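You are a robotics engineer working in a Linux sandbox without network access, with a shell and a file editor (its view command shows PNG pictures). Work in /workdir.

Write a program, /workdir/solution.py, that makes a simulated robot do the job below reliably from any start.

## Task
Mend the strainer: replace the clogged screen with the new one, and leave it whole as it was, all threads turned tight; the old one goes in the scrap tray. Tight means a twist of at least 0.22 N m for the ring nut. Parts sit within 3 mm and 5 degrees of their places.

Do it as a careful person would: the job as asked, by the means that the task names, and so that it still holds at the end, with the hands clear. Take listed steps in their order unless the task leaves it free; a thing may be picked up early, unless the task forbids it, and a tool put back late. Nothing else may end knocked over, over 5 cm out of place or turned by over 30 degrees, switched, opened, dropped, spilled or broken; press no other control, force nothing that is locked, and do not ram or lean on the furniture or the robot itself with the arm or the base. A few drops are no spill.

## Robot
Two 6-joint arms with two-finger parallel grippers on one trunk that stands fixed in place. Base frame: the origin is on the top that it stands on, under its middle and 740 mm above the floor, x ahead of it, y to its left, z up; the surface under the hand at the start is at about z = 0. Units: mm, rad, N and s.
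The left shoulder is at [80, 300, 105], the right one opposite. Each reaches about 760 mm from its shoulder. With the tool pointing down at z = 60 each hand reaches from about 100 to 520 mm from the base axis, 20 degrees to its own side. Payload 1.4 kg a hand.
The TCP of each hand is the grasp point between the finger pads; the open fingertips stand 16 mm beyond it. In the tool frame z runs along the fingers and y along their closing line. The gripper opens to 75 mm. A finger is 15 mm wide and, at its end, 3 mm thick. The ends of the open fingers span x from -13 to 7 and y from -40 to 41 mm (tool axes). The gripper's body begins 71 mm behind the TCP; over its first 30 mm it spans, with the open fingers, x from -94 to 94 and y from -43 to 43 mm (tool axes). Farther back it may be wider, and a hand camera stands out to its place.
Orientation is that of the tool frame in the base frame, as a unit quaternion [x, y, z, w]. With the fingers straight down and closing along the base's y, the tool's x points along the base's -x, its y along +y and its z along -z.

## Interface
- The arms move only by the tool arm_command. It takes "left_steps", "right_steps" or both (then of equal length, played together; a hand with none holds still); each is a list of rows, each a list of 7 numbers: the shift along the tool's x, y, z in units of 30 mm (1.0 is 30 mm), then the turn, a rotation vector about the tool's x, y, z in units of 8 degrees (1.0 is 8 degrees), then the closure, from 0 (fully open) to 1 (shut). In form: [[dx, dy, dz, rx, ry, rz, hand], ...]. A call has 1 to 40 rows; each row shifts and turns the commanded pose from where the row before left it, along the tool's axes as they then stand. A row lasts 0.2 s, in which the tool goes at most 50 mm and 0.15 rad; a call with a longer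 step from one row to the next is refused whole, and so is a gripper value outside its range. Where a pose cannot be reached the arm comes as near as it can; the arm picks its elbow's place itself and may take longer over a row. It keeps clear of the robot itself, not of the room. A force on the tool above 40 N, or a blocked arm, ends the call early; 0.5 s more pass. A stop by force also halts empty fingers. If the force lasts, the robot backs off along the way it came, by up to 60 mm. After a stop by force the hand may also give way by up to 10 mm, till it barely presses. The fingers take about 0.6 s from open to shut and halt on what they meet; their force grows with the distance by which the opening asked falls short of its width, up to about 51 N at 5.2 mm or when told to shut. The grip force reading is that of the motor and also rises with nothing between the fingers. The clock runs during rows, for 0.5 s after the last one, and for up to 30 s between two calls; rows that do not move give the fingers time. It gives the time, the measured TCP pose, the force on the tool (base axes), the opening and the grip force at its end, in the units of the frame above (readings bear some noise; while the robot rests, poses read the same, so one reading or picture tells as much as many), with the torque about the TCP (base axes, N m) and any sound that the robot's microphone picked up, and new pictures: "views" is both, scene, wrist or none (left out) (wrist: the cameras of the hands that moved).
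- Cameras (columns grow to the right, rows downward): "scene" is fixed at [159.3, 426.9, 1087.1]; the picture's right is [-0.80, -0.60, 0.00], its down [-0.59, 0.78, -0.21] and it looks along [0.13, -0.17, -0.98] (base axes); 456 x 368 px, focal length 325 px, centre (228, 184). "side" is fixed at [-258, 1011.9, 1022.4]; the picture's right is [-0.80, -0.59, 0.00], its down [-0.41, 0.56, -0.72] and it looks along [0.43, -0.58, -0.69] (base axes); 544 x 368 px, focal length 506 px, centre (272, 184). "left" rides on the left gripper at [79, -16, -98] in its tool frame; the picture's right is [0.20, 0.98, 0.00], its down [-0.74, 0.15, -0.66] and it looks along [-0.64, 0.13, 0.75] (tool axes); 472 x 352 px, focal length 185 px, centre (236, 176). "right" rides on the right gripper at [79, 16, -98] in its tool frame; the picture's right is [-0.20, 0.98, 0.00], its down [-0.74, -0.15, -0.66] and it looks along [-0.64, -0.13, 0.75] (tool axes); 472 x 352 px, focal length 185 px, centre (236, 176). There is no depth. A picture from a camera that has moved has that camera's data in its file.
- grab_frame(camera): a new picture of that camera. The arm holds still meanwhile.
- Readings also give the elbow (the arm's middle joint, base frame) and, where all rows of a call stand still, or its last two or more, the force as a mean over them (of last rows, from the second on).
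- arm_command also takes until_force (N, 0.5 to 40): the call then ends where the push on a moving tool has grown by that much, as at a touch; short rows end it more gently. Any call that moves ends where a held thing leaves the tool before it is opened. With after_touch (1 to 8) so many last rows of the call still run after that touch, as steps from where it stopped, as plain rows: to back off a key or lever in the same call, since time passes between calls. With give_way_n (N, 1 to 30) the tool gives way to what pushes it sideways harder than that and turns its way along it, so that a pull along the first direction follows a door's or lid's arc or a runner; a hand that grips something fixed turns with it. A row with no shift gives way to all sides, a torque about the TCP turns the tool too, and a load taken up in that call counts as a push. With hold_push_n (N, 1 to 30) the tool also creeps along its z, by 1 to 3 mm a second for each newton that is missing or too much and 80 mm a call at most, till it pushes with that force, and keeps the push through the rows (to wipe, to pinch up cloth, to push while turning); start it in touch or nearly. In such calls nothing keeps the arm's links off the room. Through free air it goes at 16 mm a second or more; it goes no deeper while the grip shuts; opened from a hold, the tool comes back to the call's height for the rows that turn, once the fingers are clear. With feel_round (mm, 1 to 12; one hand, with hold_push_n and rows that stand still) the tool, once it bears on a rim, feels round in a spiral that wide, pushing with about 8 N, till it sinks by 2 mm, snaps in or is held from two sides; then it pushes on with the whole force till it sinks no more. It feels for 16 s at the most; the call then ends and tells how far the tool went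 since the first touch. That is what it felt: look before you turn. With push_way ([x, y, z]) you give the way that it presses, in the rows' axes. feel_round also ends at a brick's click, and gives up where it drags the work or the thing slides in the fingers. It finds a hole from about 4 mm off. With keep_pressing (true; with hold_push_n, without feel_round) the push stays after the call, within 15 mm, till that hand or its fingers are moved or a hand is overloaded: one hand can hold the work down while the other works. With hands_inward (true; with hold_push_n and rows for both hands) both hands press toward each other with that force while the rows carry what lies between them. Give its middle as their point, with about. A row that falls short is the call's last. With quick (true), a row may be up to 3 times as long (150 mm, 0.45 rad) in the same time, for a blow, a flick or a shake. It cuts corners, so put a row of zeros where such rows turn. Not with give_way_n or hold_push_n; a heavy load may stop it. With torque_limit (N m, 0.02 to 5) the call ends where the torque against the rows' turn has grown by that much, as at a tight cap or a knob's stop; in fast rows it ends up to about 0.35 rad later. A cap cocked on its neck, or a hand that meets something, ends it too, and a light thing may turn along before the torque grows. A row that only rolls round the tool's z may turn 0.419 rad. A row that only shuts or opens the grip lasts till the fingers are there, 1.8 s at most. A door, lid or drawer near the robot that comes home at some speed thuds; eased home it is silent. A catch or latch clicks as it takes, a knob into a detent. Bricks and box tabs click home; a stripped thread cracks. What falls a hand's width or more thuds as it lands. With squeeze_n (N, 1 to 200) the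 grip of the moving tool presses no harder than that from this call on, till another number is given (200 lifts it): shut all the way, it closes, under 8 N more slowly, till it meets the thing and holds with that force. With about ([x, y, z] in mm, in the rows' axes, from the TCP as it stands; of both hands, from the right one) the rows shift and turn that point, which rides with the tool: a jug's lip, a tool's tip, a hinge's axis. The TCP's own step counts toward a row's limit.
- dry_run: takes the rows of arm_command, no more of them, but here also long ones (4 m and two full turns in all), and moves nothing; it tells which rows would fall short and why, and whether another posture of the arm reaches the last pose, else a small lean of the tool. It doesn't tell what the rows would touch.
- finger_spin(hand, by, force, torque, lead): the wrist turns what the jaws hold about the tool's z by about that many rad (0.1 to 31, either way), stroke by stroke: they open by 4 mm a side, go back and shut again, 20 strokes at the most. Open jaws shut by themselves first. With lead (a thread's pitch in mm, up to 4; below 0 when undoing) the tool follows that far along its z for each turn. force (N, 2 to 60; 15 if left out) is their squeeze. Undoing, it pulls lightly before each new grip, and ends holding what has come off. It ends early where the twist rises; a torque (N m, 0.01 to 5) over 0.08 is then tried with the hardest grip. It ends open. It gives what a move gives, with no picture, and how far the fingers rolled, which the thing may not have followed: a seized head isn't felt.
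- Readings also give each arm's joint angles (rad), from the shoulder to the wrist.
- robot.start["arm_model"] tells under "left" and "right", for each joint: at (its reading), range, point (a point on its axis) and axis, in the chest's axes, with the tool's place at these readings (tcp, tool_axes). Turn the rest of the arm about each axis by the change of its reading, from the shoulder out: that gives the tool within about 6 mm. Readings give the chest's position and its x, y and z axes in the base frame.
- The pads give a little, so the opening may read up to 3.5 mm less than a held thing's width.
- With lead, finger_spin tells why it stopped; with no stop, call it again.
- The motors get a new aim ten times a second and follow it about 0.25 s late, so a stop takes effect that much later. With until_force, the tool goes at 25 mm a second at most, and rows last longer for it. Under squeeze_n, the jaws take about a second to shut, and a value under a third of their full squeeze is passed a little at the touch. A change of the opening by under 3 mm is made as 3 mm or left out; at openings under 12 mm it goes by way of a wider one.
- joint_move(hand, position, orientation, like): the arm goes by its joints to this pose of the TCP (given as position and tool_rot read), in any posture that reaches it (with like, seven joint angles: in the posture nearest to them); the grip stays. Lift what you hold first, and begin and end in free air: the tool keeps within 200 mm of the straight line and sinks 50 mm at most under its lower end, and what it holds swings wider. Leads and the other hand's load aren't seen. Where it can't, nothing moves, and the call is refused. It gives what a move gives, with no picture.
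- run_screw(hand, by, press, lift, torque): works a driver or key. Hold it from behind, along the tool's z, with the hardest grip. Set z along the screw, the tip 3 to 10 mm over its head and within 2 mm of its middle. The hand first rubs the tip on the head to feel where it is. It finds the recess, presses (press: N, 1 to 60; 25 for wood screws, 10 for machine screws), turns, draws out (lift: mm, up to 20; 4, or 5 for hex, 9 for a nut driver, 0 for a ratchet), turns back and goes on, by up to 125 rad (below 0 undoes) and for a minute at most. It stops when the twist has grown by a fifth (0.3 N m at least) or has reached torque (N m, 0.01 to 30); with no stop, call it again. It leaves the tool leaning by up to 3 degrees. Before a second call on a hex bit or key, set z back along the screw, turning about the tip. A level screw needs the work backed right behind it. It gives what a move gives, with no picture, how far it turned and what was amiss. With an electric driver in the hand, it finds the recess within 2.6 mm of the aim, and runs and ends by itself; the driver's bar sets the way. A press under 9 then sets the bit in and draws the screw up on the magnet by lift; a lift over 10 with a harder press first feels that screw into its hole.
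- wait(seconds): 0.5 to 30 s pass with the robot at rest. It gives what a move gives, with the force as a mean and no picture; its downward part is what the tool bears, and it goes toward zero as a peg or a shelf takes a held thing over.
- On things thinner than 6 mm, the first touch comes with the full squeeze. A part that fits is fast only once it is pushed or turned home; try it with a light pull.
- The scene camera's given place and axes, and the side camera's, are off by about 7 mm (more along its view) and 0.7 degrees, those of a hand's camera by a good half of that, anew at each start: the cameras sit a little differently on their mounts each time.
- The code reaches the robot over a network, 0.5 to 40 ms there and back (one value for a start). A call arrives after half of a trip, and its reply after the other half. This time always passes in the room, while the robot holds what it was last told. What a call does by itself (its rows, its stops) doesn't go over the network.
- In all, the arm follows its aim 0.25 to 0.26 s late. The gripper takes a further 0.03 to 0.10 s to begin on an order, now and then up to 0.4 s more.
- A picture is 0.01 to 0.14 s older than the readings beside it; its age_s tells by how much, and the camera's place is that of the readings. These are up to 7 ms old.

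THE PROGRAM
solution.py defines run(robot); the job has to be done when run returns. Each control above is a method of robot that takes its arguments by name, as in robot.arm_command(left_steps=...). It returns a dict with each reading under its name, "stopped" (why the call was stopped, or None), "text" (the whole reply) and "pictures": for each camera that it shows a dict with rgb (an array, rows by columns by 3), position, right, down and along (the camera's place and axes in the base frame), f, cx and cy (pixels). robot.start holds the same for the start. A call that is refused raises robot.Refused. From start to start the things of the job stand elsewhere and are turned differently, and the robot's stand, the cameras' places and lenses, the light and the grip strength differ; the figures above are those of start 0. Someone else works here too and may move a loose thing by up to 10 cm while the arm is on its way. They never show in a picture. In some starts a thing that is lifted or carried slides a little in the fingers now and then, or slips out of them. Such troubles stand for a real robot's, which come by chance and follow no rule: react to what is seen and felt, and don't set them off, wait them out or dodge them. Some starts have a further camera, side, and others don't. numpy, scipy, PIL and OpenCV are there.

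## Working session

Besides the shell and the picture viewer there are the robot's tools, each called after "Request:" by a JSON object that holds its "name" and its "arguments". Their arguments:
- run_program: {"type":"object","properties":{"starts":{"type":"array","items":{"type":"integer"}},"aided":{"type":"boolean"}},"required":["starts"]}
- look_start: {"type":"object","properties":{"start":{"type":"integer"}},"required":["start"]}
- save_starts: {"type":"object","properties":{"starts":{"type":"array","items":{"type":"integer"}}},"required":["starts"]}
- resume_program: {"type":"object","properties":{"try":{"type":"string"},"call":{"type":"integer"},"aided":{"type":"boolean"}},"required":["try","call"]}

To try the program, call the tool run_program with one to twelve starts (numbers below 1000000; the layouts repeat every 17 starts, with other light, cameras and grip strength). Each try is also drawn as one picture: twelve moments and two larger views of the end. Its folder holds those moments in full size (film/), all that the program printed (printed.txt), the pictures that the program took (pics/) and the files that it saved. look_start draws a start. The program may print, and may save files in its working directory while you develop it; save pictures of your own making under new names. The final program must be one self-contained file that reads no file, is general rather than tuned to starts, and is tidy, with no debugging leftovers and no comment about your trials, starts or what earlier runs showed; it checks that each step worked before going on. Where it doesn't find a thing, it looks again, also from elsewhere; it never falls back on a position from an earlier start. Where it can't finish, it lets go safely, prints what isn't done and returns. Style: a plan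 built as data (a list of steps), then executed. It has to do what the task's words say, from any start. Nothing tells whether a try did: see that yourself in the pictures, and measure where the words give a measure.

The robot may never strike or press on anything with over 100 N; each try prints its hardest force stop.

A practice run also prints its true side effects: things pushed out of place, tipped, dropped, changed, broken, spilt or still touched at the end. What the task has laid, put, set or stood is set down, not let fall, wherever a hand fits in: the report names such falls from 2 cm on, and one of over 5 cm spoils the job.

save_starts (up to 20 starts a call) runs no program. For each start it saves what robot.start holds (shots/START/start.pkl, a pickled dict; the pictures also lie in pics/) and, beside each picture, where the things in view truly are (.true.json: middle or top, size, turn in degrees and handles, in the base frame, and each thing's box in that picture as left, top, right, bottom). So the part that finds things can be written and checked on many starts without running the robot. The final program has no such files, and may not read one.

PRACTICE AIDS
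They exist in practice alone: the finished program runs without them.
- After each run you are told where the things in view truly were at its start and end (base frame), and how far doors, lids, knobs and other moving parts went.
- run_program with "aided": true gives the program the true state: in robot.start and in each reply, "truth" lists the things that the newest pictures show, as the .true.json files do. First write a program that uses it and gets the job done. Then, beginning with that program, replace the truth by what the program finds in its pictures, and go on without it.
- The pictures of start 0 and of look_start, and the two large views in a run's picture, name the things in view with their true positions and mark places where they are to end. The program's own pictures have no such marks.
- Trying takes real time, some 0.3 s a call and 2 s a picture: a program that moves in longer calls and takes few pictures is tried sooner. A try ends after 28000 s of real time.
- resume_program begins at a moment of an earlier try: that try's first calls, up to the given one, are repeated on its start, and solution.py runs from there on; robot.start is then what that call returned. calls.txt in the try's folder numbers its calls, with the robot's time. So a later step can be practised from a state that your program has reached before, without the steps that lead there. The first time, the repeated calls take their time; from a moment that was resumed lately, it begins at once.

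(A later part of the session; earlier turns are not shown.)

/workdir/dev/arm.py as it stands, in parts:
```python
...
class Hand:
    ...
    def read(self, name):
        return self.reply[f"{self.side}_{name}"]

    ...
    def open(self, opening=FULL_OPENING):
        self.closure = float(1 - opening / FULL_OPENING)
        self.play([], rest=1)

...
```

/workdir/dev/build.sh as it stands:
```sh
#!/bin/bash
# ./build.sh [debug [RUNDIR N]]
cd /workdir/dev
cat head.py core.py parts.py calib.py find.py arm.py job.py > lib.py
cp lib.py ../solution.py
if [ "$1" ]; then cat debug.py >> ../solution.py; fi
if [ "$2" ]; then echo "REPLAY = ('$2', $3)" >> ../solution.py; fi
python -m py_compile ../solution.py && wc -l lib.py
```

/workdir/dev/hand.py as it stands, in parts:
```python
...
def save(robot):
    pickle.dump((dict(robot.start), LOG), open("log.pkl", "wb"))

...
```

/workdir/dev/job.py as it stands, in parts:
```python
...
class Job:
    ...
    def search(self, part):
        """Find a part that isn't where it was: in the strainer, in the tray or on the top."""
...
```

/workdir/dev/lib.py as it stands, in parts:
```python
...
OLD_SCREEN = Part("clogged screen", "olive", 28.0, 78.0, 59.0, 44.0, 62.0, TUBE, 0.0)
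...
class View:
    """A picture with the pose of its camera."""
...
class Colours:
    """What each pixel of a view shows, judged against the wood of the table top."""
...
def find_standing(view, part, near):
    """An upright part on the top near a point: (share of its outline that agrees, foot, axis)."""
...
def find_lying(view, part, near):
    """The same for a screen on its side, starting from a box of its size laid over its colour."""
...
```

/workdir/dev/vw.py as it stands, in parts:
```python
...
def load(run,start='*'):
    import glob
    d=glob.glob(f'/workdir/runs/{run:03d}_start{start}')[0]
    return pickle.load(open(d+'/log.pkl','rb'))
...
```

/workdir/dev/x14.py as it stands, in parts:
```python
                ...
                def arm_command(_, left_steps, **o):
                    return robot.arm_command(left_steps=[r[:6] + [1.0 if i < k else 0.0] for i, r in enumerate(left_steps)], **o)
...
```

Request:
{"name": "run_program", "arguments": {"starts": [41,42,43,44,45,46,47,48,49,50,51,52]}}

```text
start 41: the program ran to its end; ended at 401 s after 242 calls; force stops 0; side effects: none; picture: runs/025_start41/film.png
truly, at the start (base frame, mm): screen middle [265.0, 469.0, 39.0], turned -157.0 degrees; strainer bowl middle [300.0, 200.0, 93.0], turned -90.0 degrees; ring nut middle [300.0, 200.0, 62.0], turned -90.0 degrees; clogged screen middle [300.0, 200.0, 83.0], turned -90.0 degrees; scrap tray top [300.0, -70.0, 4.0], turned -90.0 degrees; leaflet middle [582.0, 228.0, 133.0], turned -92.0 degrees; scrap tray middle [300.0, -70.0, 20.0], turned -90.0 degrees
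truly, at the end (base frame, mm): screen middle [300.0, 200.0, 83.0], turned 140.0 degrees; strainer bowl middle [300.0, 200.0, 93.0], turned -87.0 degrees; ring nut middle [300.0, 200.0, 62.0], turned -81.0 degrees; clogged screen middle [292.0, -38.0, 43.0], turned -122.0 degrees; scrap tray top [300.0, -70.0, 4.0], turned -90.0 degrees
The strainer is mended.

start 42: the program ran to its end; ended at 408 s after 246 calls; force stops 0; side effects: none; picture: runs/025_start42/film.png
truly, at the start (base frame, mm): screen middle [375.0, 291.0, 39.0], turned -64.0 degrees; strainer bowl middle [354.0, 71.0, 93.0], turned -135.0 degrees; ring nut middle [354.0, 71.0, 62.0], turned -135.0 degrees; clogged screen middle [354.0, 71.0, 83.0], turned -135.0 degrees; scrap tray top [163.0, -120.0, 4.0], turned -135.0 degrees; scrap tray middle [163.0, -120.0, 20.0], turned -135.0 degrees; leaflet middle [507.0, -135.0, 133.0], turned -148.0 degrees
truly, at the end (base frame, mm): screen middle [353.0, 71.0, 83.0], turned -106.0 degrees; strainer bowl middle [354.0, 71.0, 93.0], turned -136.0 degrees; ring nut middle [354.0, 71.0, 62.0], turned -127.0 degrees; clogged screen middle [167.0, -102.0, 43.0], turned -172.0 degrees; scrap tray top [163.0, -120.0, 4.0], turned -135.0 degrees; scrap tray middle [163.0, -120.0, 20.0], turned -135.0 degrees
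The strainer is mended.

start 43: the program ran to its end; ended at 402 s after 242 calls; force stops 0; side effects: none; picture: runs/025_start43/film.png
truly, at the start (base frame, mm): screen middle [101.0, 146.0, 39.0], turned -59.0 degrees; strainer bowl middle [300.0, 100.0, 93.0], turned -90.0 degrees; ring nut middle [300.0, 100.0, 62.0], turned -90.0 degrees; clogged screen middle [300.0, 100.0, 83.0], turned -90.0 degrees; scrap tray top [300.0, -170.0, 4.0], turned -90.0 degrees; scrap tray middle [300.0, -170.0, 20.0], turned -90.0 degrees; leaflet middle [526.0, 62.0, 133.0], turned -91.0 degrees
truly, at the end (base frame, mm): screen middle [300.0, 100.0, 83.0], turned -72.0 degrees; strainer bowl middle [301.0, 100.0, 93.0], turned -89.0 degrees; ring nut middle [300.0, 100.0, 62.0], turned -85.0 degrees; clogged screen middle [286.0, -134.0, 43.0], turned -112.0 degrees; scrap tray top [300.0, -170.0, 4.0], turned -90.0 degrees
The strainer is mended.

start 44: the program ran to its end; ended at 432 s after 260 calls; force stops 0; side effects: none; picture: runs/025_start44/film.png
truly, at the start (base frame, mm): screen middle [225.0, 97.0, 39.0], turned 178.0 degrees; strainer bowl middle [350.0, 150.0, 93.0], turned -90.0 degrees; ring nut middle [350.0, 150.0, 62.0], turned -90.0 degrees; clogged screen middle [350.0, 150.0, 83.0], turned -90.0 degrees; scrap tray top [350.0, -120.0, 4.0], turned -90.0 degrees; leaflet middle [535.0, 266.0, 133.0], turned -78.0 degrees; scrap tray middle [350.0, -120.0, 20.0], turned -90.0 degrees
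truly, at the end (base frame, mm): screen middle [350.0, 150.0, 83.0], turned -159.0 degrees; strainer bowl middle [350.0, 150.0, 93.0], turned -85.0 degrees; ring nut middle [350.0, 150.0, 62.0], turned -83.0 degrees; clogged screen middle [341.0, -82.0, 43.0], turned -116.0 degrees; scrap tray top [350.0, -120.0, 4.0], turned -90.0 degrees
set the bowl and its nut aside: the bowl slipped out of the fingers
The strainer is mended.

start 45: the program ran to its end; ended at 411 s after 241 calls; force stops 0; side effects: none; picture: runs/025_start45/film.png
truly, at the start (base frame, mm): screen middle [178.0, 168.0, 39.0], turned 115.0 degrees; strainer bowl middle [350.0, 50.0, 93.0], turned -90.0 degrees; ring nut middle [350.0, 50.0, 62.0], turned -90.0 degrees; clogged screen middle [350.0, 50.0, 83.0], turned -90.0 degrees; scrap tray top [350.0, -220.0, 4.0], turned -90.0 degrees; scrap tray middle [350.0, -220.0, 20.0], turned -90.0 degrees; leaflet middle [568.0, -38.0, 133.0], turned -102.0 degrees
truly, at the end (base frame, mm): screen middle [350.0, 51.0, 83.0], turned 123.0 degrees; strainer bowl middle [350.0, 49.0, 93.0], turned -102.0 degrees; ring nut middle [350.0, 50.0, 62.0], turned -85.0 degrees; clogged screen middle [344.0, -179.0, 43.0], turned -108.0 degrees; scrap tray top [350.0, -220.0, 4.0], turned -90.0 degrees; scrap tray middle [350.0, -220.0, 20.0], turned -90.0 degrees
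The strainer is mended.

start 46: the program ran to its end; ended at 395 s after 253 calls; force stops 0; side effects: none; picture: runs/025_start46/film.png
truly, at the start (base frame, mm): screen middle [235.0, 153.0, 39.0], turned -179.0 degrees; strainer bowl middle [350.0, 50.0, 93.0], turned -90.0 degrees; ring nut middle [350.0, 50.0, 62.0], turned -90.0 degrees; clogged screen middle [350.0, 50.0, 83.0], turned -90.0 degrees; scrap tray top [350.0, -220.0, 4.0], turned -90.0 degrees; scrap tray middle [350.0, -220.0, 20.0], turned -90.0 degrees; leaflet middle [567.0, 59.0, 133.0], turned -90.0 degrees
truly, at the end (base frame, mm): screen middle [235.0, 153.0, 39.0], turned -179.0 degrees; strainer bowl middle [209.0, 33.0, 35.0], turned -110.0 degrees; ring nut middle [210.0, 32.0, 10.0], turned -68.0 degrees; clogged screen middle [354.0, 246.0, 39.0], turned -100.0 degrees; scrap tray top [350.0, -220.0, 4.0], turned -90.0 degrees
put the clogged screen in the scrap tray: the arm fell short
put the clogged screen in the scrap tray: the clogged screen didn't reach the floor of the tray
put the clogged screen in the scrap tray: the clogged screen isn't where it was seen
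put the clogged screen in the scrap tray: the clogged screen didn't reach the floor of the tray
put the clogged screen in the scrap tray: the clogged screen didn't reach the floor of the tray
put the clogged screen in the scrap tray: the clogged screen didn't reach the floor of the tray
Not done: put the clogged screen in the scrap tray; fit the new screen; put the bowl and its nut back; turn the ring nut tight; take the hand away

start 47: the program ran to its end; ended at 399 s after 240 calls; force stops 0; side effects: none; picture: runs/025_start47/film.png
truly, at the start (base frame, mm): screen middle [216.0, 383.0, 39.0], turned -86.0 degrees; strainer bowl middle [200.0, 200.0, 93.0], turned -90.0 degrees; ring nut middle [200.0, 200.0, 62.0], turned -90.0 degrees; clogged screen middle [200.0, 200.0, 83.0], turned -90.0 degrees; scrap tray top [200.0, -70.0, 4.0], turned -90.0 degrees; leaflet middle [450.0, 302.0, 133.0], turned -95.0 degrees; scrap tray middle [200.0, -70.0, 20.0], turned -90.0 degrees
truly, at the end (base frame, mm): screen middle [200.0, 200.0, 83.0], turned -149.0 degrees; strainer bowl middle [200.0, 200.0, 93.0], turned -91.0 degrees; ring nut middle [200.0, 200.0, 62.0], turned -82.0 degrees; clogged screen middle [204.0, -62.0, 43.0], turned -124.0 degrees; scrap tray top [200.0, -70.0, 4.0], turned -90.0 degrees
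The strainer is mended.

start 48: the program ran to its end; ended at 403 s after 246 calls; force stops 0; side effects: none; picture: runs/025_start48/film.png
truly, at the start (base frame, mm): screen middle [281.0, 480.0, 39.0], turned -62.0 degrees; strainer bowl middle [300.0, 350.0, 93.0], turned -90.0 degrees; ring nut middle [300.0, 350.0, 62.0], turned -90.0 degrees; clogged screen middle [300.0, 350.0, 83.0], turned -90.0 degrees; scrap tray top [300.0, 80.0, 4.0], turned -90.0 degrees; leaflet middle [565.0, 243.0, 133.0], turned -99.0 degrees; scrap tray middle [300.0, 80.0, 20.0], turned -90.0 degrees
truly, at the end (base frame, mm): screen middle [301.0, 350.0, 83.0], turned -111.0 degrees; strainer bowl middle [300.0, 350.0, 93.0], turned -91.0 degrees; ring nut middle [300.0, 350.0, 62.0], turned -80.0 degrees; clogged screen middle [303.0, 83.0, 43.0], turned -143.0 degrees; scrap tray top [300.0, 80.0, 4.0], turned -90.0 degrees
The strainer is mended.

start 49: the program ran to its end; ended at 405 s after 241 calls; force stops 0; side effects: none; picture: runs/025_start49/film.png
truly, at the start (base frame, mm): screen middle [151.0, 190.0, 39.0], turned 90.0 degrees; strainer bowl middle [300.0, 100.0, 93.0], turned -90.0 degrees; ring nut middle [300.0, 100.0, 62.0], turned -90.0 degrees; clogged screen middle [300.0, 100.0, 83.0], turned -90.0 degrees; scrap tray top [300.0, -170.0, 4.0], turned -90.0 degrees; scrap tray middle [300.0, -170.0, 20.0], turned -90.0 degrees; leaflet middle [542.0, 148.0, 133.0], turned -106.0 degrees
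truly, at the end (base frame, mm): screen middle [300.0, 100.0, 83.0], turned 75.0 degrees; strainer bowl middle [300.0, 100.0, 93.0], turned -112.0 degrees; ring nut middle [300.0, 100.0, 62.0], turned -83.0 degrees; clogged screen middle [289.0, -133.0, 43.0], turned -112.0 degrees; scrap tray top [300.0, -170.0, 4.0], turned -90.0 degrees
The strainer is mended.

start 50: the program ran to its end; ended at 401 s after 244 calls; force stops 0; side effects: none; picture: runs/025_start50/film.png
truly, at the start (base frame, mm): screen middle [343.0, 569.0, 39.0], turned -174.0 degrees; strainer bowl middle [300.0, 350.0, 93.0], turned -90.0 degrees; ring nut middle [300.0, 350.0, 62.0], turned -90.0 degrees; clogged screen middle [300.0, 350.0, 83.0], turned -90.0 degrees; scrap tray top [300.0, 80.0, 4.0], turned -90.0 degrees; leaflet middle [507.0, 456.0, 133.0], turned -81.0 degrees; scrap tray middle [300.0, 80.0, 20.0], turned -90.0 degrees
truly, at the end (base frame, mm): screen middle [300.0, 350.0, 83.0], turned 146.0 degrees; strainer bowl middle [300.0, 350.0, 93.0], turned -95.0 degrees; ring nut middle [300.0, 350.0, 62.0], turned -36.0 degrees; clogged screen middle [302.0, 82.0, 43.0], turned -141.0 degrees
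The strainer is mended.

start 51: the program ran to its end; ended at 397 s after 239 calls; force stops 0; side effects: none; picture: runs/025_start51/film.png
truly, at the start (base frame, mm): screen middle [351.0, 609.0, 39.0], turned 78.0 degrees; strainer bowl middle [300.0, 350.0, 93.0], turned -90.0 degrees; ring nut middle [300.0, 350.0, 62.0], turned -90.0 degrees; clogged screen middle [300.0, 350.0, 83.0], turned -90.0 degrees; scrap tray top [300.0, 80.0, 4.0], turned -90.0 degrees; leaflet middle [524.0, 349.0, 133.0], turned -89.0 degrees; scrap tray middle [300.0, 80.0, 20.0], turned -90.0 degrees
truly, at the end (base frame, mm): screen middle [299.0, 350.0, 83.0], turned 44.0 degrees; strainer bowl middle [300.0, 350.0, 93.0], turned -91.0 degrees; ring nut middle [300.0, 350.0, 62.0], turned -71.0 degrees; clogged screen middle [303.0, 84.0, 43.0], turned -143.0 degrees; scrap tray top [300.0, 80.0, 4.0], turned -90.0 degrees
The strainer is mended.

start 52: the program ran to its end; ended at 408 s after 245 calls; force stops 0; side effects: none; picture: runs/025_start52/film.png
truly, at the start (base frame, mm): screen middle [258.0, 465.0, 39.0], turned -41.0 degrees; strainer bowl middle [300.0, 350.0, 93.0], turned -90.0 degrees; ring nut middle [300.0, 350.0, 62.0], turned -90.0 degrees; clogged screen middle [300.0, 350.0, 83.0], turned -90.0 degrees; scrap tray top [300.0, 80.0, 4.0], turned -90.0 degrees; leaflet middle [572.0, 245.0, 133.0], turned -81.0 degrees; scrap tray middle [300.0, 80.0, 20.0], turned -90.0 degrees
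truly, at the end (base frame, mm): screen middle [301.0, 350.0, 83.0], turned -115.0 degrees; strainer bowl middle [300.0, 350.0, 93.0], turned -87.0 degrees; ring nut middle [300.0, 350.0, 62.0], turned -83.0 degrees; clogged screen middle [302.0, 82.0, 43.0], turned -141.0 degrees; scrap tray top [300.0, 80.0, 4.0], turned -90.0 degrees
The strainer is mended.
```

```bash
cd /workdir; ls runs/025_start46 runs/025_start46/pics | tr '\n' ' '; echo; sed -n 75,140p runs/025_start46/calls.txt | cut -c1-260
```

```text
runs/025_start46: calls.txt film film.png pics printed.txt solution.py  runs/025_start46/pics: 000_left.json 000_left.png 000_right.json 000_right.png 000_scene.json 000_scene.png 000_side.json 000_side.png 001_scene.json 001_scene.png 009_scene.json 009_scene.png 012_left.json 012_left.png 014_left.json 014_left.png 017_left.json 017_left.png 019_left.json 019_left.png 020_scene.json 020_scene.png 022_left.json 022_left.png 024_left.json 024_left.png 086_scene.json 086_scene.png 088_left.json 088_left.png 097_left.json 097_left.png 111_left.json 111_left.png 112_scene.json 112_scene.png 114_left.json 114_left.png 127_left.json 127_left.png 139_left.json 139_left.png 141_scene.json 141_scene.png 145_left.json 145_left.png 154_scene.json 154_scene.png 155_left.json 155_left.png 161_left.json 161_left.png 170_left.json 170_left.png 172_scene.json 172_scene.png 175_left.json 175_left.png 177_left.json 177_left.png 180_left.json 180_left.png 183_scene.json 183_scene.png 185_scene.json 185_scene.png 187_scene.json 187_scene.png 189_scene.json 189_scene.png 191_left.json 191_left.png 192_scene.json 192_scene.png 195_left.json 195_left.png 203_scene.json 203_scene.png 204_left.json 204_left.png 210_left.json 210_left.png 221_left.json 221_left.png 223_scene.json 223_scene.png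 226_left.json 226_left.png 228_left.json 228_left.png 232_left.json 232_left.png 241_scene.json 241_scene.png 242_left.json 242_left.png 248_left.json 248_left.png 256_left.json 256_left.png 259_scene.json 259_scene.png 263_left.json 263_left.png 270_scene.json 270_scene.png 271_left.json 271_left.png 277_left.json 277_left.png 285_left.json 285_left.png 
75 154.6 s arm_command
76 155.5 s arm_command
77 156.4 s arm_command
78 157.3 s arm_command
79 158.3 s arm_command
80 159.2 s arm_command
81 160.1 s arm_command
82 161.1 s arm_command
83 162.0 s arm_command
84 163.1 s arm_command
85 164.9 s arm_command
86 164.9 s grab_frame
87 164.9 s grab_frame
88 167.5 s arm_command
89 167.5 s grab_frame
90 168.9 s arm_command
91 169.6 s arm_command
92 170.4 s arm_command
93 171.1 s arm_command
94 171.8 s arm_command
95 174.6 s arm_command
96 176.7 s arm_command
97 178.1 s arm_command
98 180.8 s arm_command
99 185.6 s arm_command
100 185.6 s grab_frame
101 186.7 s arm_command
102 187.6 s arm_command
103 188.6 s arm_command
104 189.5 s arm_command
105 190.4 s arm_command
106 191.3 s arm_command
107 192.3 s arm_command
108 193.0 s arm_command
109 194.1 s arm_command
110 196.0 s arm_command
111 196.0 s grab_frame
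112 197.1 s arm_command
113 197.2 s grab_frame
114 198.2 s arm_command
115 199.7 s arm_command
116 201.7 s arm_command
117 201.7 s grab_frame
118 204.3 s arm_command
119 205.8 s arm_command
120 206.6 s arm_command
121 207.3 s arm_command
122 209.3 s arm_command
123 211.0 s arm_command
124 216.1 s arm_command
125 216.1 s grab_frame
126 216.3 s grab_frame
127 217.5 s arm_command
128 218.5 s arm_command
129 219.4 s arm_command
130 220.3 s arm_command
131 225.8 s arm_command
132 225.8 s grab_frame
133 226.8 s arm_command
134 227.8 s arm_command
135 228.7 s arm_command
136 229.6 s arm_command
137 230.6 s arm_command
138 231.7 s arm_command
139 233.4 s arm_command
140 233.4 s grab_frame
```

View /workdir/runs/025_start46/film.png

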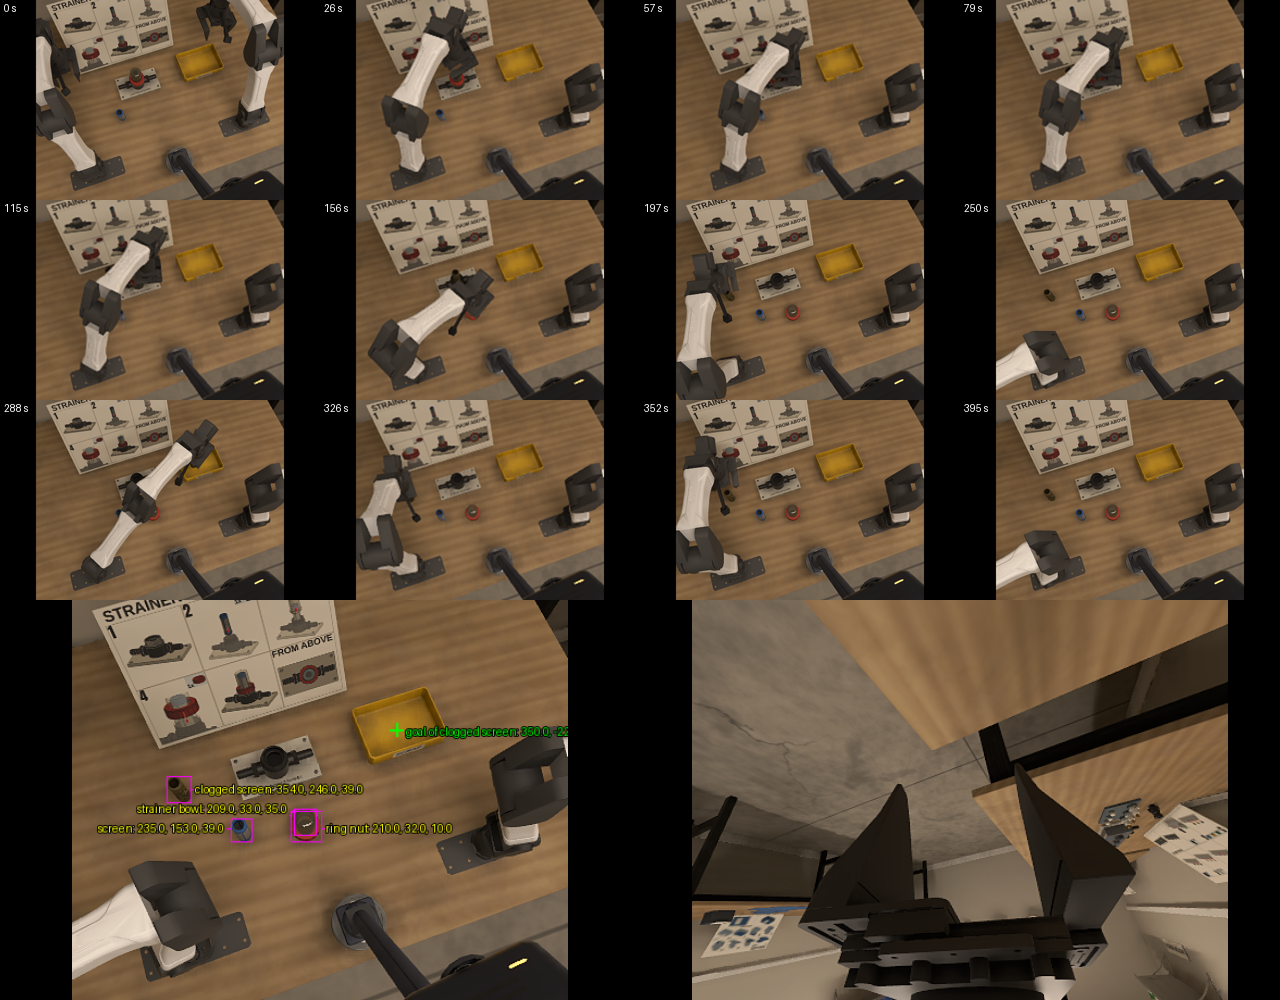

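```bash
cd /workdir/dev; ./build.sh debug; sed -n 55,75p ../runs/025_start44/calls.txt; ls ../runs/025_start44/pics | grep png | tr '\n' ' '
```

```text
1466 lib.py
55 123.0 s arm_command
56 127.2 s arm_command
57 129.0 s arm_command
58 133.4 s arm_command
59 134.5 s arm_command
60 135.6 s arm_command
61 136.6 s arm_command
62 139.3 s arm_command
63 140.4 s arm_command
64 140.4 s grab_frame
65 142.2 s arm_command
66 142.2 s grab_frame
67 143.5 s arm_command
68 144.3 s arm_command
69 145.0 s arm_command
70 147.7 s arm_command
71 149.6 s arm_command
72 151.8 s arm_command
73 155.4 s arm_command
74 156.5 s arm_command
75 158.0 s arm_command
000_left.png 000_right.png 000_scene.png 000_side.png 001_scene.png 009_scene.png 012_left.png 014_left.png 017_left.png 019_left.png 020_scene.png 022_left.png 024_left.png 086_scene.png 088_left.png 102_left.png 105_scene.png 107_left.png 108_scene.png 110_left.png 112_left.png 114_left.png 119_left.png 132_left.png 133_scene.png 135_left.png 143_scene.png 144_left.png 160_scene.png 161_scene.png 164_left.png 166_left.png 169_left.png 174_left.png 180_left.png 196_left.png 197_scene.png 199_left.png 201_left.png 203_left.png 207_left.png 226_left.png 242_left.png 244_left.png 247_left.png 297_left.png 
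```

Request:
{"name": "run_program", "arguments": {"starts": [46,44,50,51], "aided": true}}

```text
start 46: the program ran to its end; ended at 403 s after 240 calls; force stops 0; side effects: none; picture: runs/026_start46/film.png
truly, at the start (base frame, mm): screen middle [235.0, 153.0, 39.0], turned -179.0 degrees; strainer bowl middle [350.0, 50.0, 93.0], turned -90.0 degrees; ring nut middle [350.0, 50.0, 62.0], turned -90.0 degrees; clogged screen middle [350.0, 50.0, 83.0], turned -90.0 degrees; scrap tray top [350.0, -220.0, 4.0], turned -90.0 degrees; scrap tray middle [350.0, -220.0, 20.0], turned -90.0 degrees; leaflet middle [567.0, 59.0, 133.0], turned -90.0 degrees
truly, at the end (base frame, mm): screen middle [349.0, 50.0, 83.0], turned -178.0 degrees; strainer bowl middle [350.0, 50.0, 93.0], turned -89.0 degrees; ring nut middle [350.0, 50.0, 62.0], turned -81.0 degrees; clogged screen middle [343.0, -186.0, 43.0], turned -109.0 degrees; scrap tray top [350.0, -220.0, 4.0], turned -90.0 degrees
The strainer is mended.

start 44: the program ran to its end; ended at 416 s after 253 calls; force stops 0; side effects: none; picture: runs/026_start44/film.png
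truly, at the start (base frame, mm): screen middle [225.0, 97.0, 39.0], turned 178.0 degrees; strainer bowl middle [350.0, 150.0, 93.0], turned -90.0 degrees; ring nut middle [350.0, 150.0, 62.0], turned -90.0 degrees; clogged screen middle [350.0, 150.0, 83.0], turned -90.0 degrees; scrap tray top [350.0, -120.0, 4.0], turned -90.0 degrees; leaflet middle [535.0, 266.0, 133.0], turned -78.0 degrees; scrap tray middle [350.0, -120.0, 20.0], turned -90.0 degrees
truly, at the end (base frame, mm): screen middle [349.0, 150.0, 83.0], turned -158.0 degrees; strainer bowl middle [351.0, 150.0, 93.0], turned -88.0 degrees; ring nut middle [350.0, 150.0, 62.0], turned -73.0 degrees; clogged screen middle [338.0, -85.0, 43.0], turned -116.0 degrees; scrap tray top [350.0, -120.0, 4.0], turned -90.0 degrees
The strainer is mended.

start 50: the program ran to its end; ended at 399 s after 240 calls; force stops 0; side effects: none; picture: runs/026_start50/film.png
truly, at the start (base frame, mm): screen middle [343.0, 569.0, 39.0], turned -174.0 degrees; strainer bowl middle [300.0, 350.0, 93.0], turned -90.0 degrees; ring nut middle [300.0, 350.0, 62.0], turned -90.0 degrees; clogged screen middle [300.0, 350.0, 83.0], turned -90.0 degrees; scrap tray top [300.0, 80.0, 4.0], turned -90.0 degrees; leaflet middle [507.0, 456.0, 133.0], turned -81.0 degrees; scrap tray middle [300.0, 80.0, 20.0], turned -90.0 degrees
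truly, at the end (base frame, mm): screen middle [299.0, 350.0, 83.0], turned 152.0 degrees; strainer bowl middle [300.0, 350.0, 93.0], turned -93.0 degrees; ring nut middle [300.0, 350.0, 62.0], turned -80.0 degrees; clogged screen middle [303.0, 80.0, 43.0], turned -142.0 degrees
The strainer is mended.

start 51: the program ran to its end; ended at 400 s after 240 calls; force stops 0; side effects: none; picture: runs/026_start51/film.png
truly, at the start (base frame, mm): screen middle [351.0, 609.0, 39.0], turned 78.0 degrees; strainer bowl middle [300.0, 350.0, 93.0], turned -90.0 degrees; ring nut middle [300.0, 350.0, 62.0], turned -90.0 degrees; clogged screen middle [300.0, 350.0, 83.0], turned -90.0 degrees; scrap tray top [300.0, 80.0, 4.0], turned -90.0 degrees; leaflet middle [524.0, 349.0, 133.0], turned -89.0 degrees; scrap tray middle [300.0, 80.0, 20.0], turned -90.0 degrees
truly, at the end (base frame, mm): screen middle [300.0, 350.0, 83.0], turned 44.0 degrees; strainer bowl middle [300.0, 350.0, 93.0], turned -91.0 degrees; ring nut middle [300.0, 350.0, 62.0], turned -86.0 degrees; clogged screen middle [301.0, 87.0, 43.0], turned -142.0 degrees
The strainer is mended.
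```

```bash
cd /workdir/dev; cat > t_yaw.py <<'E'
import glob,re,pickle,numpy as np
for d in sorted(glob.glob('/workdir/runs/0[12]*_start*')):
    run=d.split('/')[-1]
    if int(run[:3])<13: continue
    try: txt=open(d+'/log.txt').read()
    except: continue
    if 'snug True' not in txt: continue
    looks=[(m.start(),m.group(0)) for m in re.finditer(r'\d+ look .*',txt)]
    def ring(l):
        m=re.search(r'ring\[([^\]]*)\] y(-?\d+)',l); return (int(m[1].split(',')[2]),int(m[2])) if m else None
    R=[(p,ring(l)) for p,l in looks if ring(l)]
    if not R: continue
    t=txt.rfind('> tighten_nut'); u=txt.find('> leave_nut')
    y0=R[0][1][1]; w=lambda y:(y-y0+180)%360-180
    off=[r for p,r in R if p>u][0]; on=[r for p,r in R if p>t][0]; end=R[-1][1]
    seg=txt[t:]; n=len(re.findall(r'gap 75',seg))
    print(run.ljust(16),'off',off[0],w(off[1]),'on',on[0],w(on[1]),'end',end[0],w(end[1]),'Tz',*re.findall(r'Tz (\S+)',seg[seg.rfind('> snug'):seg.rfind('< snug')]))
E
python t_yaw.py
```

```text
013_start0       off 70 42 on 70 44 end 62 11 Tz 0.04 0.27 0.54 0.47 0.64 0.63
013_start1       off 70 41 on 70 41 end 62 9 Tz -0.03 0.18 0.43 0.49 0.5
013_start3       off 70 36 on 70 35 end 62 2 Tz 0.18 0.4 0.57 0.56
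013_start5       off 70 39 on 70 45 end 62 12 Tz -0.02 0.27 0.56 0.57
013_start6       off 70 45 on 70 42 end 62 9 Tz 0.01 0.19 0.41 0.66 0.76
013_start8       off 70 42 on 70 44 end 62 10 Tz 0.03 0.39 0.62 0.48
015_start10      off 70 45 on 70 46 end 62 14 Tz 0.01 0.1 0.43 0.44 0.6 0.56
015_start11      off 70 42 on 70 43 end 62 10 Tz 0.15 0.34 0.72 0.72
015_start12      off 70 38 on 70 41 end 62 8 Tz 0.06 0.18 0.58 0.55
015_start13      off 70 44 on 70 43 end 62 10 Tz -0.04 0.15 0.3 0.52 0.67
015_start14      off 70 47 on 70 43 end 62 12 Tz -0.02 0.14 0.41 0.53 0.52
015_start15      off 70 49 on 70 52 end 62 20 Tz 0.28 0.47 0.51 0.56
015_start16      off 70 21 on 70 21 end 62 -12 Tz 0.23 0.37 0.52 0.52
015_start17      off 70 46 on 70 44 end 62 12 Tz 0.12 0.38 0.59 0.61
015_start18      off 70 47 on 70 47 end 62 13 Tz 0.06 0.27 0.52 0.49
015_start4       off 70 46 on 70 45 end 62 13 Tz 0.1 0.11 0.26 0.36 0.5 0.48 0.66 0.64
015_start7       off 70 44 on 70 44 end 62 10 Tz 0.07 0.4 0.62 0.71
015_start9       off 70 39 on 70 39 end 62 7 Tz 0.09 0.45 0.56 0.64
016_start100010  off 70 40 on 70 39 end 62 8 Tz 0.06 0.3 0.55 0.52
016_start1001    off 70 46 on 70 51 end 62 19 Tz 0.03 0.32 0.51 0.5
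016_start200011  off 70 48 on 70 45 end 62 12 Tz 0.05 0.11 0.28 0.4 0.57 0.49
016_start2002    off 70 44 on 70 45 end 62 12 Tz 0.01 0.14 0.44 0.65 0.65
016_start3003    off 70 38 on 70 41 end 62 5 Tz 0.1 0.41 0.52 0.44 0.6 0.62
016_start4004    off 70 47 on 70 47 end 62 14 Tz -0.02 0.22 0.42 0.56 0.58
016_start5005    off 70 42 on 70 49 end 62 12 Tz -0.04 0.21 0.45 0.64 0.58
016_start6006    off 70 41 on 70 44 end 62 12 Tz 0.13 0.41 0.48 0.54 0.59
016_start70007   off 70 41 on 70 40 end 62 8 Tz 0.0 0.19 0.38 0.47 0.51
016_start80008   off 70 45 on 70 57 end 62 25 Tz 0.13 0.32 0.55 0.58
016_start90009   off 70 38 on 70 38 end 62 5 Tz -0.11 0.13 0.4 0.63 0.67
020_start0       off 70 42 on 70 44 end 62 13 Tz 0.08 0.37 0.57 0.49
020_start1       off 70 39 on 70 38 end 62 6 Tz 0.06 0.16 0.17 0.45 0.48 0.44 0.71 0.72
020_start10      off 70 48 on 70 47 end 62 14 Tz 0.09 0.32 0.37 0.5 0.46 0.61 0.62
020_start13      off 70 48 on 70 44 end 62 11 Tz 0.08 0.48 0.41 0.51 0.61
020_start2       off 70 42 on 70 43 end 62 10 Tz 0.07 0.16 0.26 0.43 0.56 0.51
020_start5       off 70 51 on 70 52 end 62 19 Tz 0.05 0.3 0.56 0.54
020_start6       off 70 34 on 70 36 end 62 3 Tz -0.01 0.23 0.42 0.8 0.77
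020_start7       off 70 63 on 70 65 end 62 32 Tz 0.02 0.24 0.46 0.66 0.63
020_start8       off 70 48 on 70 39 end 62 7 Tz 0.07 0.16 0.31 0.46 0.61 0.58
020_start9       off 70 44 on 70 43 end 62 10 Tz 0.08 0.34 0.49 0.45 0.77 0.7Traceback (most recent call last):
  File "/workdir/dev/t_yaw.py", line 15, in <module>
    off=[r for p,r in R if p>u][0]; on=[r for p,r in R if p>t][0]; end=R[-1][1]
                                       ~~~~~~~~~~~~~~~~~~~~~~~^^^
IndexError: list index out of range
```

```bash
cd /workdir; awk '/> bring clogged/,/< bring/' runs/026_start46/log.txt | cut -c1-230; cat runs/025_start46/pics/155_left.json | head -c 900; echo; for f in 114 127 139 155 204 242 271; do python -c "
import json;d=json.load(open('runs/025_start46/pics/${f}_left.json'));print($f,d['position'],d['along'])"; done
```

```text
> bring clogged screen tray
 > keep_track
  85 look scene scre[235, 153, 39] y-179 t0 stra[209, 30, 35] y-110 t0 ring[210, 31, 10] y-66 t0 clog[350, 50, 83] y-90 t0 scra[350, -220, 20] y-90 t0
 > tray_place
 < tray_place [ 339.3 -186.     4. ] 
 > take_out clogged screen [ 339.3 -186.     4. ]
  > choose_grip clogged screen [350.3  48.1  44. ] [ 339.3 -186.     4. ]
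  < choose_grip (0.55,0) 
  > travel [350.3  48.1 160. ] R
   86 t166 n11 P [348.9  47.9 158.8] lag [-1.4 -0.2 -1.2] F [-2.1, -0.4, -0.9] Tz 0.02 gap 74.6 
  > sight
   87 look left scre[235, 153, 39] y-179 t0 stra[209, 30, 35] y-110 t0 ring[210, 31, 10] y-66 t0 clog[350, 50, 83] y-90 t0 scra[350, -220, 20] y-90 t0
     cam [-0.1  0.5 -1.1 -0.3 -0.1  0.6] {plate:(41,1.00)}
  < sight view 
  88 t167 n4 P [351.1  45.8 105.2] lag [ 0.8 -2.3  2.2] F [0.3, 0.1, 1.0] Tz -0.02 gap 74.6 
  89 t168 n1 P [350.7  47.2 102.5] lag [ 0.9 -2.7  1.2] F [0.0, 1.1, 0.9] Tz 0.02 gap 74.6 
  > close_on clogged screen
   90 t171 n1 P [350.   48.2 100.3] lag [ 0.2 -1.7 -1. ] F [-0.1, 0.1, 0.1] Tz 0.0 gap 26.7 
  < close_on None {clogged screen:hand[29.   0.  48.3][-29.8  -0.  -49. ]}
  91 t173 n8 P [349.   49.2 121.6] lag [-0.9 -0.7 -5.4] F [-2.3, 2.1, -2.5] Tz -0.03 gap 26.7 
  92 t174 n4 P [348.7  48.2 144.1] lag [-1.1 -1.7 -3.9] F [-3.0, 3.1, -2.8] Tz -0.05 gap 26.7 
 < take_out None {clogged screen:hand[29.   0.  48.3][-29.8  -0.  -49. ]}
 > discard clogged screen
  > tray_place
  < tray_place [ 339.3 -186.     4. ] 
  > roll_at [ 339.3 -186.     4. ] clogged screen 0.55
  > travel [ 339.1 -185.7  120.3] R
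   93 t178 n13 P [ 340.9 -183.8  120.4] lag [ 1.7  2.  -0.1] F [-1.8, 3.0, -1.3] Tz 0.0 gap 26.7 
  > keep_track
   94 look scene scre[235, 153, 39] y-179 t0 stra[209, 30, 35] y-110 t0 ring[210, 31, 10] y-66 t0 clog[345, -183, 104] y-109 t1 scra[350, -220, 20] y-90 t0
  95 look left scre[235, 153, 39] y-179 t0 stra[209, 30, 35] y-110 t0 ring[210, 31, 10] y-66 t0 clog[345, -183, 104] y-109 t1 scra[350, -220, 20] y-90 t0
  96 t179 n3 P [ 340.6 -185.3   89.5] lag [ 1.4  0.4 -4.8] F [1.8, -4.7, 0.7] Tz -0.01 gap 26.7 
  > lower [ 339.3 -186.     4. ] 0
   97 t180 n2 P [ 339.8 -185.8   86.2] lag [ 1.5  0.1 -4.2] F [2.0, -3.1, 0.7] Tz 0.01 gap 26.7 
   98 t181 n2 P [ 339.3 -185.1   82.3] lag [ 1.3  0.8 -4.1] F [1.5, -1.9, 0.1] Tz 0.01 gap 26.7 
   99 t182 n2 P [ 340.2 -184.1   77.2] lag [ 2.2  2.1 -5.3] F [2.6, -5.5, 0.0] Tz 0.02 gap 26.7 
   100 t183 n2 P [ 339.  -185.7   75. ] lag [ 1.6  1.5 -3.5] F [2.5, -5.1, 1.2] Tz 0.0 gap 26.7 
   101 t184 n2 P [ 338.9 -185.7   70.3] lag [ 1.3  1.4 -4.2] F [2.0, -1.7, -0.4] Tz 0.0 gap 26.7 
   102 t185 n2 P [ 339.1 -186.8   67.5] lag [ 1.4  0.3 -3. ] F [1.5, -1.5, 0.6] Tz -0.04 gap 26.7 
   103 t186 n2 P [ 338.9 -185.7   61. ] lag [ 1.1  0.7 -5.5] F [1.5, -2.3, 0.9] Tz 0.0 gap 26.7 
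   104 t187 n2 P [ 339.1 -186.1   59.9] lag [ 1.1  0.3 -2.6] F [1.4, -2.6, 0.3] Tz -0.01 gap 26.7 
   105 t188 n2 P [ 339.3 -186.6   59.9] lag [ 1.3 -0.5  1.3] F [1.1, -2.0, 1.6] Tz 0.01 gap 26.7 
  < lower 3.59 
  > release tray 55
   106 t188 n1 P [ 339.5 -186.4   59.8] lag [ 1.5 -0.3  0.9] F [0.2, -0.9, -0.3] Tz 0.03 gap 26.7 
   107 t189 n1 P [ 339.3 -186.6   59.8] lag [ 1.3 -0.5  0.9] F [-0.3, 0.8, -0.3] Tz 0.0 gap 54.7 
   108 t191 n6 P [ 340.  -187.3  115.8] lag [ 0.7 -0.7  2. ] F [-1.8, 2.8, -2.2] Tz 0.0 gap 54.7 
  < release None {clogged screen:tray[ 339.6 -187.2    0. ][ 0.   0.  57.3]}
  > tray_filled
   > step_aside left 1.75
    > travel [ 24.4 496.8 200. ] R
     109 t200 n40 P [ 26.4 496.1 198.6] lag [ 2.  -0.7 -1.4] F [0.6, -1.2, -0.6] Tz 0.01 gap 54.7 
   110 look scene scre[235, 153, 39] y-179 t0 stra[209, 30, 35] y-110 t0 ring[210, 31, 10] y-66 t0 clog[343, -186, 43] y-109 t0
  < tray_filled True 
 < discard None {clogged screen:tray[ 339.6 -187.2    0. ][ 0.   0.  57.3]}
< bring None {clogged screen:tray[ 339.6 -187.2    0. ][ 0.   0.  57.3]}
{"position": [266.2, -94.7, 116.4], "right": [0.7305, 0.675, -0.1043], "down": [0.3439, -0.2315, 0.9101], "along": [0.59, -0.7007, -0.4012], "f": 184.8, "cx": 236.0, "cy": 176.0, "age_s": 0.024}
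114 [250.0, 110.7, 205.7] [0.8057, -0.495, -0.3253]
127 [231.6, 249.2, 138.8] [0.946, -0.0059, -0.3241]
139 [235.0, 249.9, 148.2] [0.9542, -0.0094, -0.2991]
155 [266.2, -94.7, 116.4] [0.59, -0.7007, -0.4012]
204 [266.1, -99.8, 116.9] [0.5904, -0.7012, -0.3995]
242 [266.5, -96.8, 110.9] [0.5854, -0.6961, -0.4158]
271 [266.7, -98.7, 117.1] [0.5905, -0.7023, -0.3977]
```

```bash
cd /workdir; cat > solution.py <<'E'
def run(robot):
    s = robot.start
    print(s["text"][:1500])
E
```

```text
(no output)
```

Request:
{"name": "resume_program", "arguments": {"try": "025_start46", "call": 98}}

```text
start 46: the program ran to its end; ended at 181 s after 0 calls; force stops 0; side effects: filter screen old is still touched; picture: runs/027_start46/film.png
truly, at the start (base frame, mm): screen middle [235.0, 153.0, 39.0], turned -179.0 degrees; strainer bowl middle [350.0, 50.0, 93.0], turned -90.0 degrees; ring nut middle [350.0, 50.0, 62.0], turned -90.0 degrees; clogged screen middle [350.0, 50.0, 83.0], turned -90.0 degrees; scrap tray top [350.0, -220.0, 4.0], turned -90.0 degrees; scrap tray middle [350.0, -220.0, 20.0], turned -90.0 degrees; leaflet middle [567.0, 59.0, 133.0], turned -90.0 degrees
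truly, at the end (base frame, mm): screen middle [235.0, 153.0, 39.0], turned -179.0 degrees; strainer bowl middle [209.0, 33.0, 35.0], turned -110.0 degrees; ring nut middle [210.0, 32.0, 10.0], turned -68.0 degrees; clogged screen middle [347.0, -179.0, 112.0], turned -108.0 degrees; scrap tray top [350.0, -220.0, 4.0], turned -90.0 degrees; scrap tray middle [350.0, -220.0, 20.0], turned -90.0 degrees; leaflet middle [567.0, 59.0, 133.0], turned -90.0 degrees
clock: 180.8
left_position: [347.0, -177.7, 133.6]
left_tool_rot: [0.457, 0.846, -0.141, 0.237]
left_force: [-2.4, 4.3, -2.2]
left_ft_torque: [-0.1, -0.06, -0.01]
left_finger_gap: 26.7
left_finger_force: 23.5
left_joint angles: [1.026, 0.981, 0.0, 0.384, 1.216, 1.567, 0.037]
left_elbow: [183.8, 95.1, 252.0]
left hand out of reach, approached as far as the arm can: row 11 (row 11: the arm can't take that pose from this posture; short by 6.0 mm and 0.0 rad)
right_position: [23.4, -494.9, 198.8]
right_tool_rot: [0.756, 0.631, -0.134, 0.111]
right_force: [-0.6, 0.1, -0.6]
right_ft_torque: [0.0, 0.0, 0.04]
right_finger_gap: 75.0
right_finger_force: 0.1
right_joint angles: [-1.756, -0.382, 0.0, 1.829, 1.344, 1.571, -0.005]
right_elbow: [73.9, -222.9, 350.1]
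left joints allow a turn about the tool's z of: [2.094, -2.094]
chest position: [0.0, 0.0, 105.0]
chest axes: [[1.0, 0.0, 0.0], [0.0, 1.0, 0.0], [0.0, 0.0, 1.0]]
```

```bash
cd /workdir; cat > solution.py <<'E'
import numpy as np
from scipy.spatial.transform import Rotation
def run(robot):
    r = robot.start
    def show(r): print(r["left_position"], r["left_force"], r["left_joint angles"], r["stopped"], "short" if "out of reach" in r["text"] else "")
    show(r)
    R = Rotation.from_quat(r["left_tool_rot"]).as_matrix()
    for k in range(11):
        d = R.T @ [0, 0, -4] / 30
        r = robot.arm_command(left_steps=[[*d, 0, 0, 0, 1.0], [0] * 6 + [1.0]])
        show(r)
    print(robot.start["arm_model"]["left"] if "arm_model" in robot.start else "")
E
```

```text
(no output)
```

Request:
{"name": "resume_program", "arguments": {"try": "025_start46", "call": 127}}

```text
start 46: the program ran to its end; ended at 228 s after 11 calls; force stops 0; side effects: filter screen old is still touched; picture: runs/028_start46/film.png
truly, at the start (base frame, mm): screen middle [235.0, 153.0, 39.0], turned -179.0 degrees; strainer bowl middle [350.0, 50.0, 93.0], turned -90.0 degrees; ring nut middle [350.0, 50.0, 62.0], turned -90.0 degrees; clogged screen middle [350.0, 50.0, 83.0], turned -90.0 degrees; scrap tray top [350.0, -220.0, 4.0], turned -90.0 degrees; scrap tray middle [350.0, -220.0, 20.0], turned -90.0 degrees; leaflet middle [567.0, 59.0, 133.0], turned -90.0 degrees
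truly, at the end (base frame, mm): screen middle [235.0, 153.0, 39.0], turned -179.0 degrees; strainer bowl middle [209.0, 33.0, 35.0], turned -110.0 degrees; ring nut middle [210.0, 32.0, 10.0], turned -68.0 degrees; clogged screen middle [345.0, -190.0, 44.0], turned -119.0 degrees; scrap tray top [352.0, -224.0, 4.0], turned -90.0 degrees; scrap tray middle [352.0, -224.0, 20.0], turned -90.0 degrees; leaflet middle [567.0, 59.0, 133.0], turned -90.0 degrees
[341.4, -183.8, 32.7] [3.2, -5.2, 0.6] [1.042, 1.107, 0.0, 0.515, 1.108, 1.569, 0.033] None 
[341.1, -183.8, 32.3] [2.3, -2.6, 1.7] [1.042, 1.094, 0.0, 0.543, 1.091, 1.569, 0.033] None 
[340.8, -183.9, 32.2] [1.2, -2.7, 2.7] [1.042, 1.089, 0.0, 0.552, 1.084, 1.569, 0.033] None 
[340.7, -183.8, 32.1] [1.7, -3.0, 3.2] [1.042, 1.072, 0.0, 0.588, 1.059, 1.569, 0.033] None 
[340.7, -183.7, 31.8] [2.4, -1.7, 4.2] [1.042, 1.059, 0.0, 0.614, 1.042, 1.569, 0.033] None 
[340.9, -184.2, 31.6] [1.1, -3.1, 4.6] [1.042, 1.052, 0.0, 0.63, 1.028, 1.571, 0.033] None 
[341.1, -184.7, 31.5] [1.2, -1.2, 4.8] [1.042, 1.038, 0.0, 0.658, 1.005, 1.571, 0.033] None 
[341.2, -185.3, 31.2] [0.7, -0.2, 6.0] [1.044, 1.033, 0.0, 0.67, 0.995, 1.571, 0.033] None 
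[341.9, -186.8, 31.4] [3.7, -5.3, 7.4] [1.044, 1.025, 0.0, 0.689, 0.974, 1.571, 0.033] None 
[342.4, -187.3, 30.6] [0.7, -1.9, 7.3] [1.044, 1.019, 0.0, 0.702, 0.96, 1.571, 0.033] None 
[342.6, -188.3, 30.4] [0.1, 0.3, 9.0] [1.044, 1.014, 0.0, 0.719, 0.944, 1.571, 0.033] None 
[343.4, -189.9, 29.7] [-0.4, 0.6, 8.4] [1.044, 1.009, 0.0, 0.733, 0.923, 1.571, 0.033] None 
{'at': [0.00785, 0.43982, 0.00017, 1.32226, 1.39504, 1.56713, 0.00716], 'range': [[-2.58309, 3.01942], [-1.53589, 2.05949], [0.0, 0.0], [0.03491, 3.05433], [-1.53589, 1.53589], [0.03491, 3.10669], [-2.05949, 2.05949]], 'point': [[60.0, 300.0, -40.9], [80.0, 299.8, 0.0], [80.0, 299.8, 0.0], [192.4, 298.9, 238.9], [444.3, 297.0, 251.2], [482.7, 296.7, 176.6], [442.6, 296.9, 141.9]], 'axis': [[0.0, 0.0, -1.0], [0.0078, 1.0, 0.0], [0.0, 0.0, 0.0], [0.0078, 1.0, 0.0], [0.0078, 1.0, 0.0], [0.9999, -0.0078, -0.0156], [0.0156, 0.0036, 0.9999]], 'slides': [False, False, False, False, False, False, False], 'tcp': [396.6, 296.4, 11.6], 'tool_axes': [[-0.9999, 0.0005, 0.0156], [0.0005, 1.0, -0.0036], [-0.0156, -0.0036, -0.9999]]}
```

```bash
cd /workdir/dev; ./build.sh >/dev/null; cat > t_46.py <<'E'
import json,numpy as np,cv2
from PIL import Image
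from lib import *
def load(p):
    d=json.load(open(p+'.json')); d['rgb']=np.array(Image.open(p+'.png').convert('RGB')); return View(d)
rows=[]
for n in ('139','145','191'):
    v=load(f'/workdir/runs/025_start46/pics/{n}_left')
    near=np.array([354.,246,0])
    print(n,find_standing(v,OLD_SCREEN,near),find_lying(v,OLD_SCREEN,near))
    m=Colours(v).olive
    rows.append(np.hstack([np.clip(v.rgb*1.5,0,255),np.repeat(m[...,None],3,2)*255]).astype(np.uint8))
Image.fromarray(np.vstack(rows)).save('/tmp/a.png')
E
python t_46.py
```

```text
139 (np.float64(0.4807692307692308), array([ 3.52490052e+02,  2.49208301e+02, -3.00508001e-01]), array([0., 0., 1.])) (np.float64(0.612822476972798), array([414.12212226, 243.11826839,  13.16597057]), array([-0.99290877,  0.10222847,  0.06067544]))
145 (np.float64(0.4117647058823529), array([ 3.52523061e+02,  2.49544929e+02, -7.77489712e-02]), array([0., 0., 1.])) (np.float64(0.2711880712977063), array([317.79784472, 236.48409804,  13.38133939]), array([0.9312681 , 0.36393017, 0.0171626 ]))
191 (np.float64(0.49038461538461536), array([350.51332999, 247.96619991,  -1.28664395]), array([0., 0., 1.])) (np.float64(0.6508592341393302), array([336.24384139, 246.91545767,  21.73215334]), array([ 0.96739047,  0.06852207, -0.24384504]))
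```

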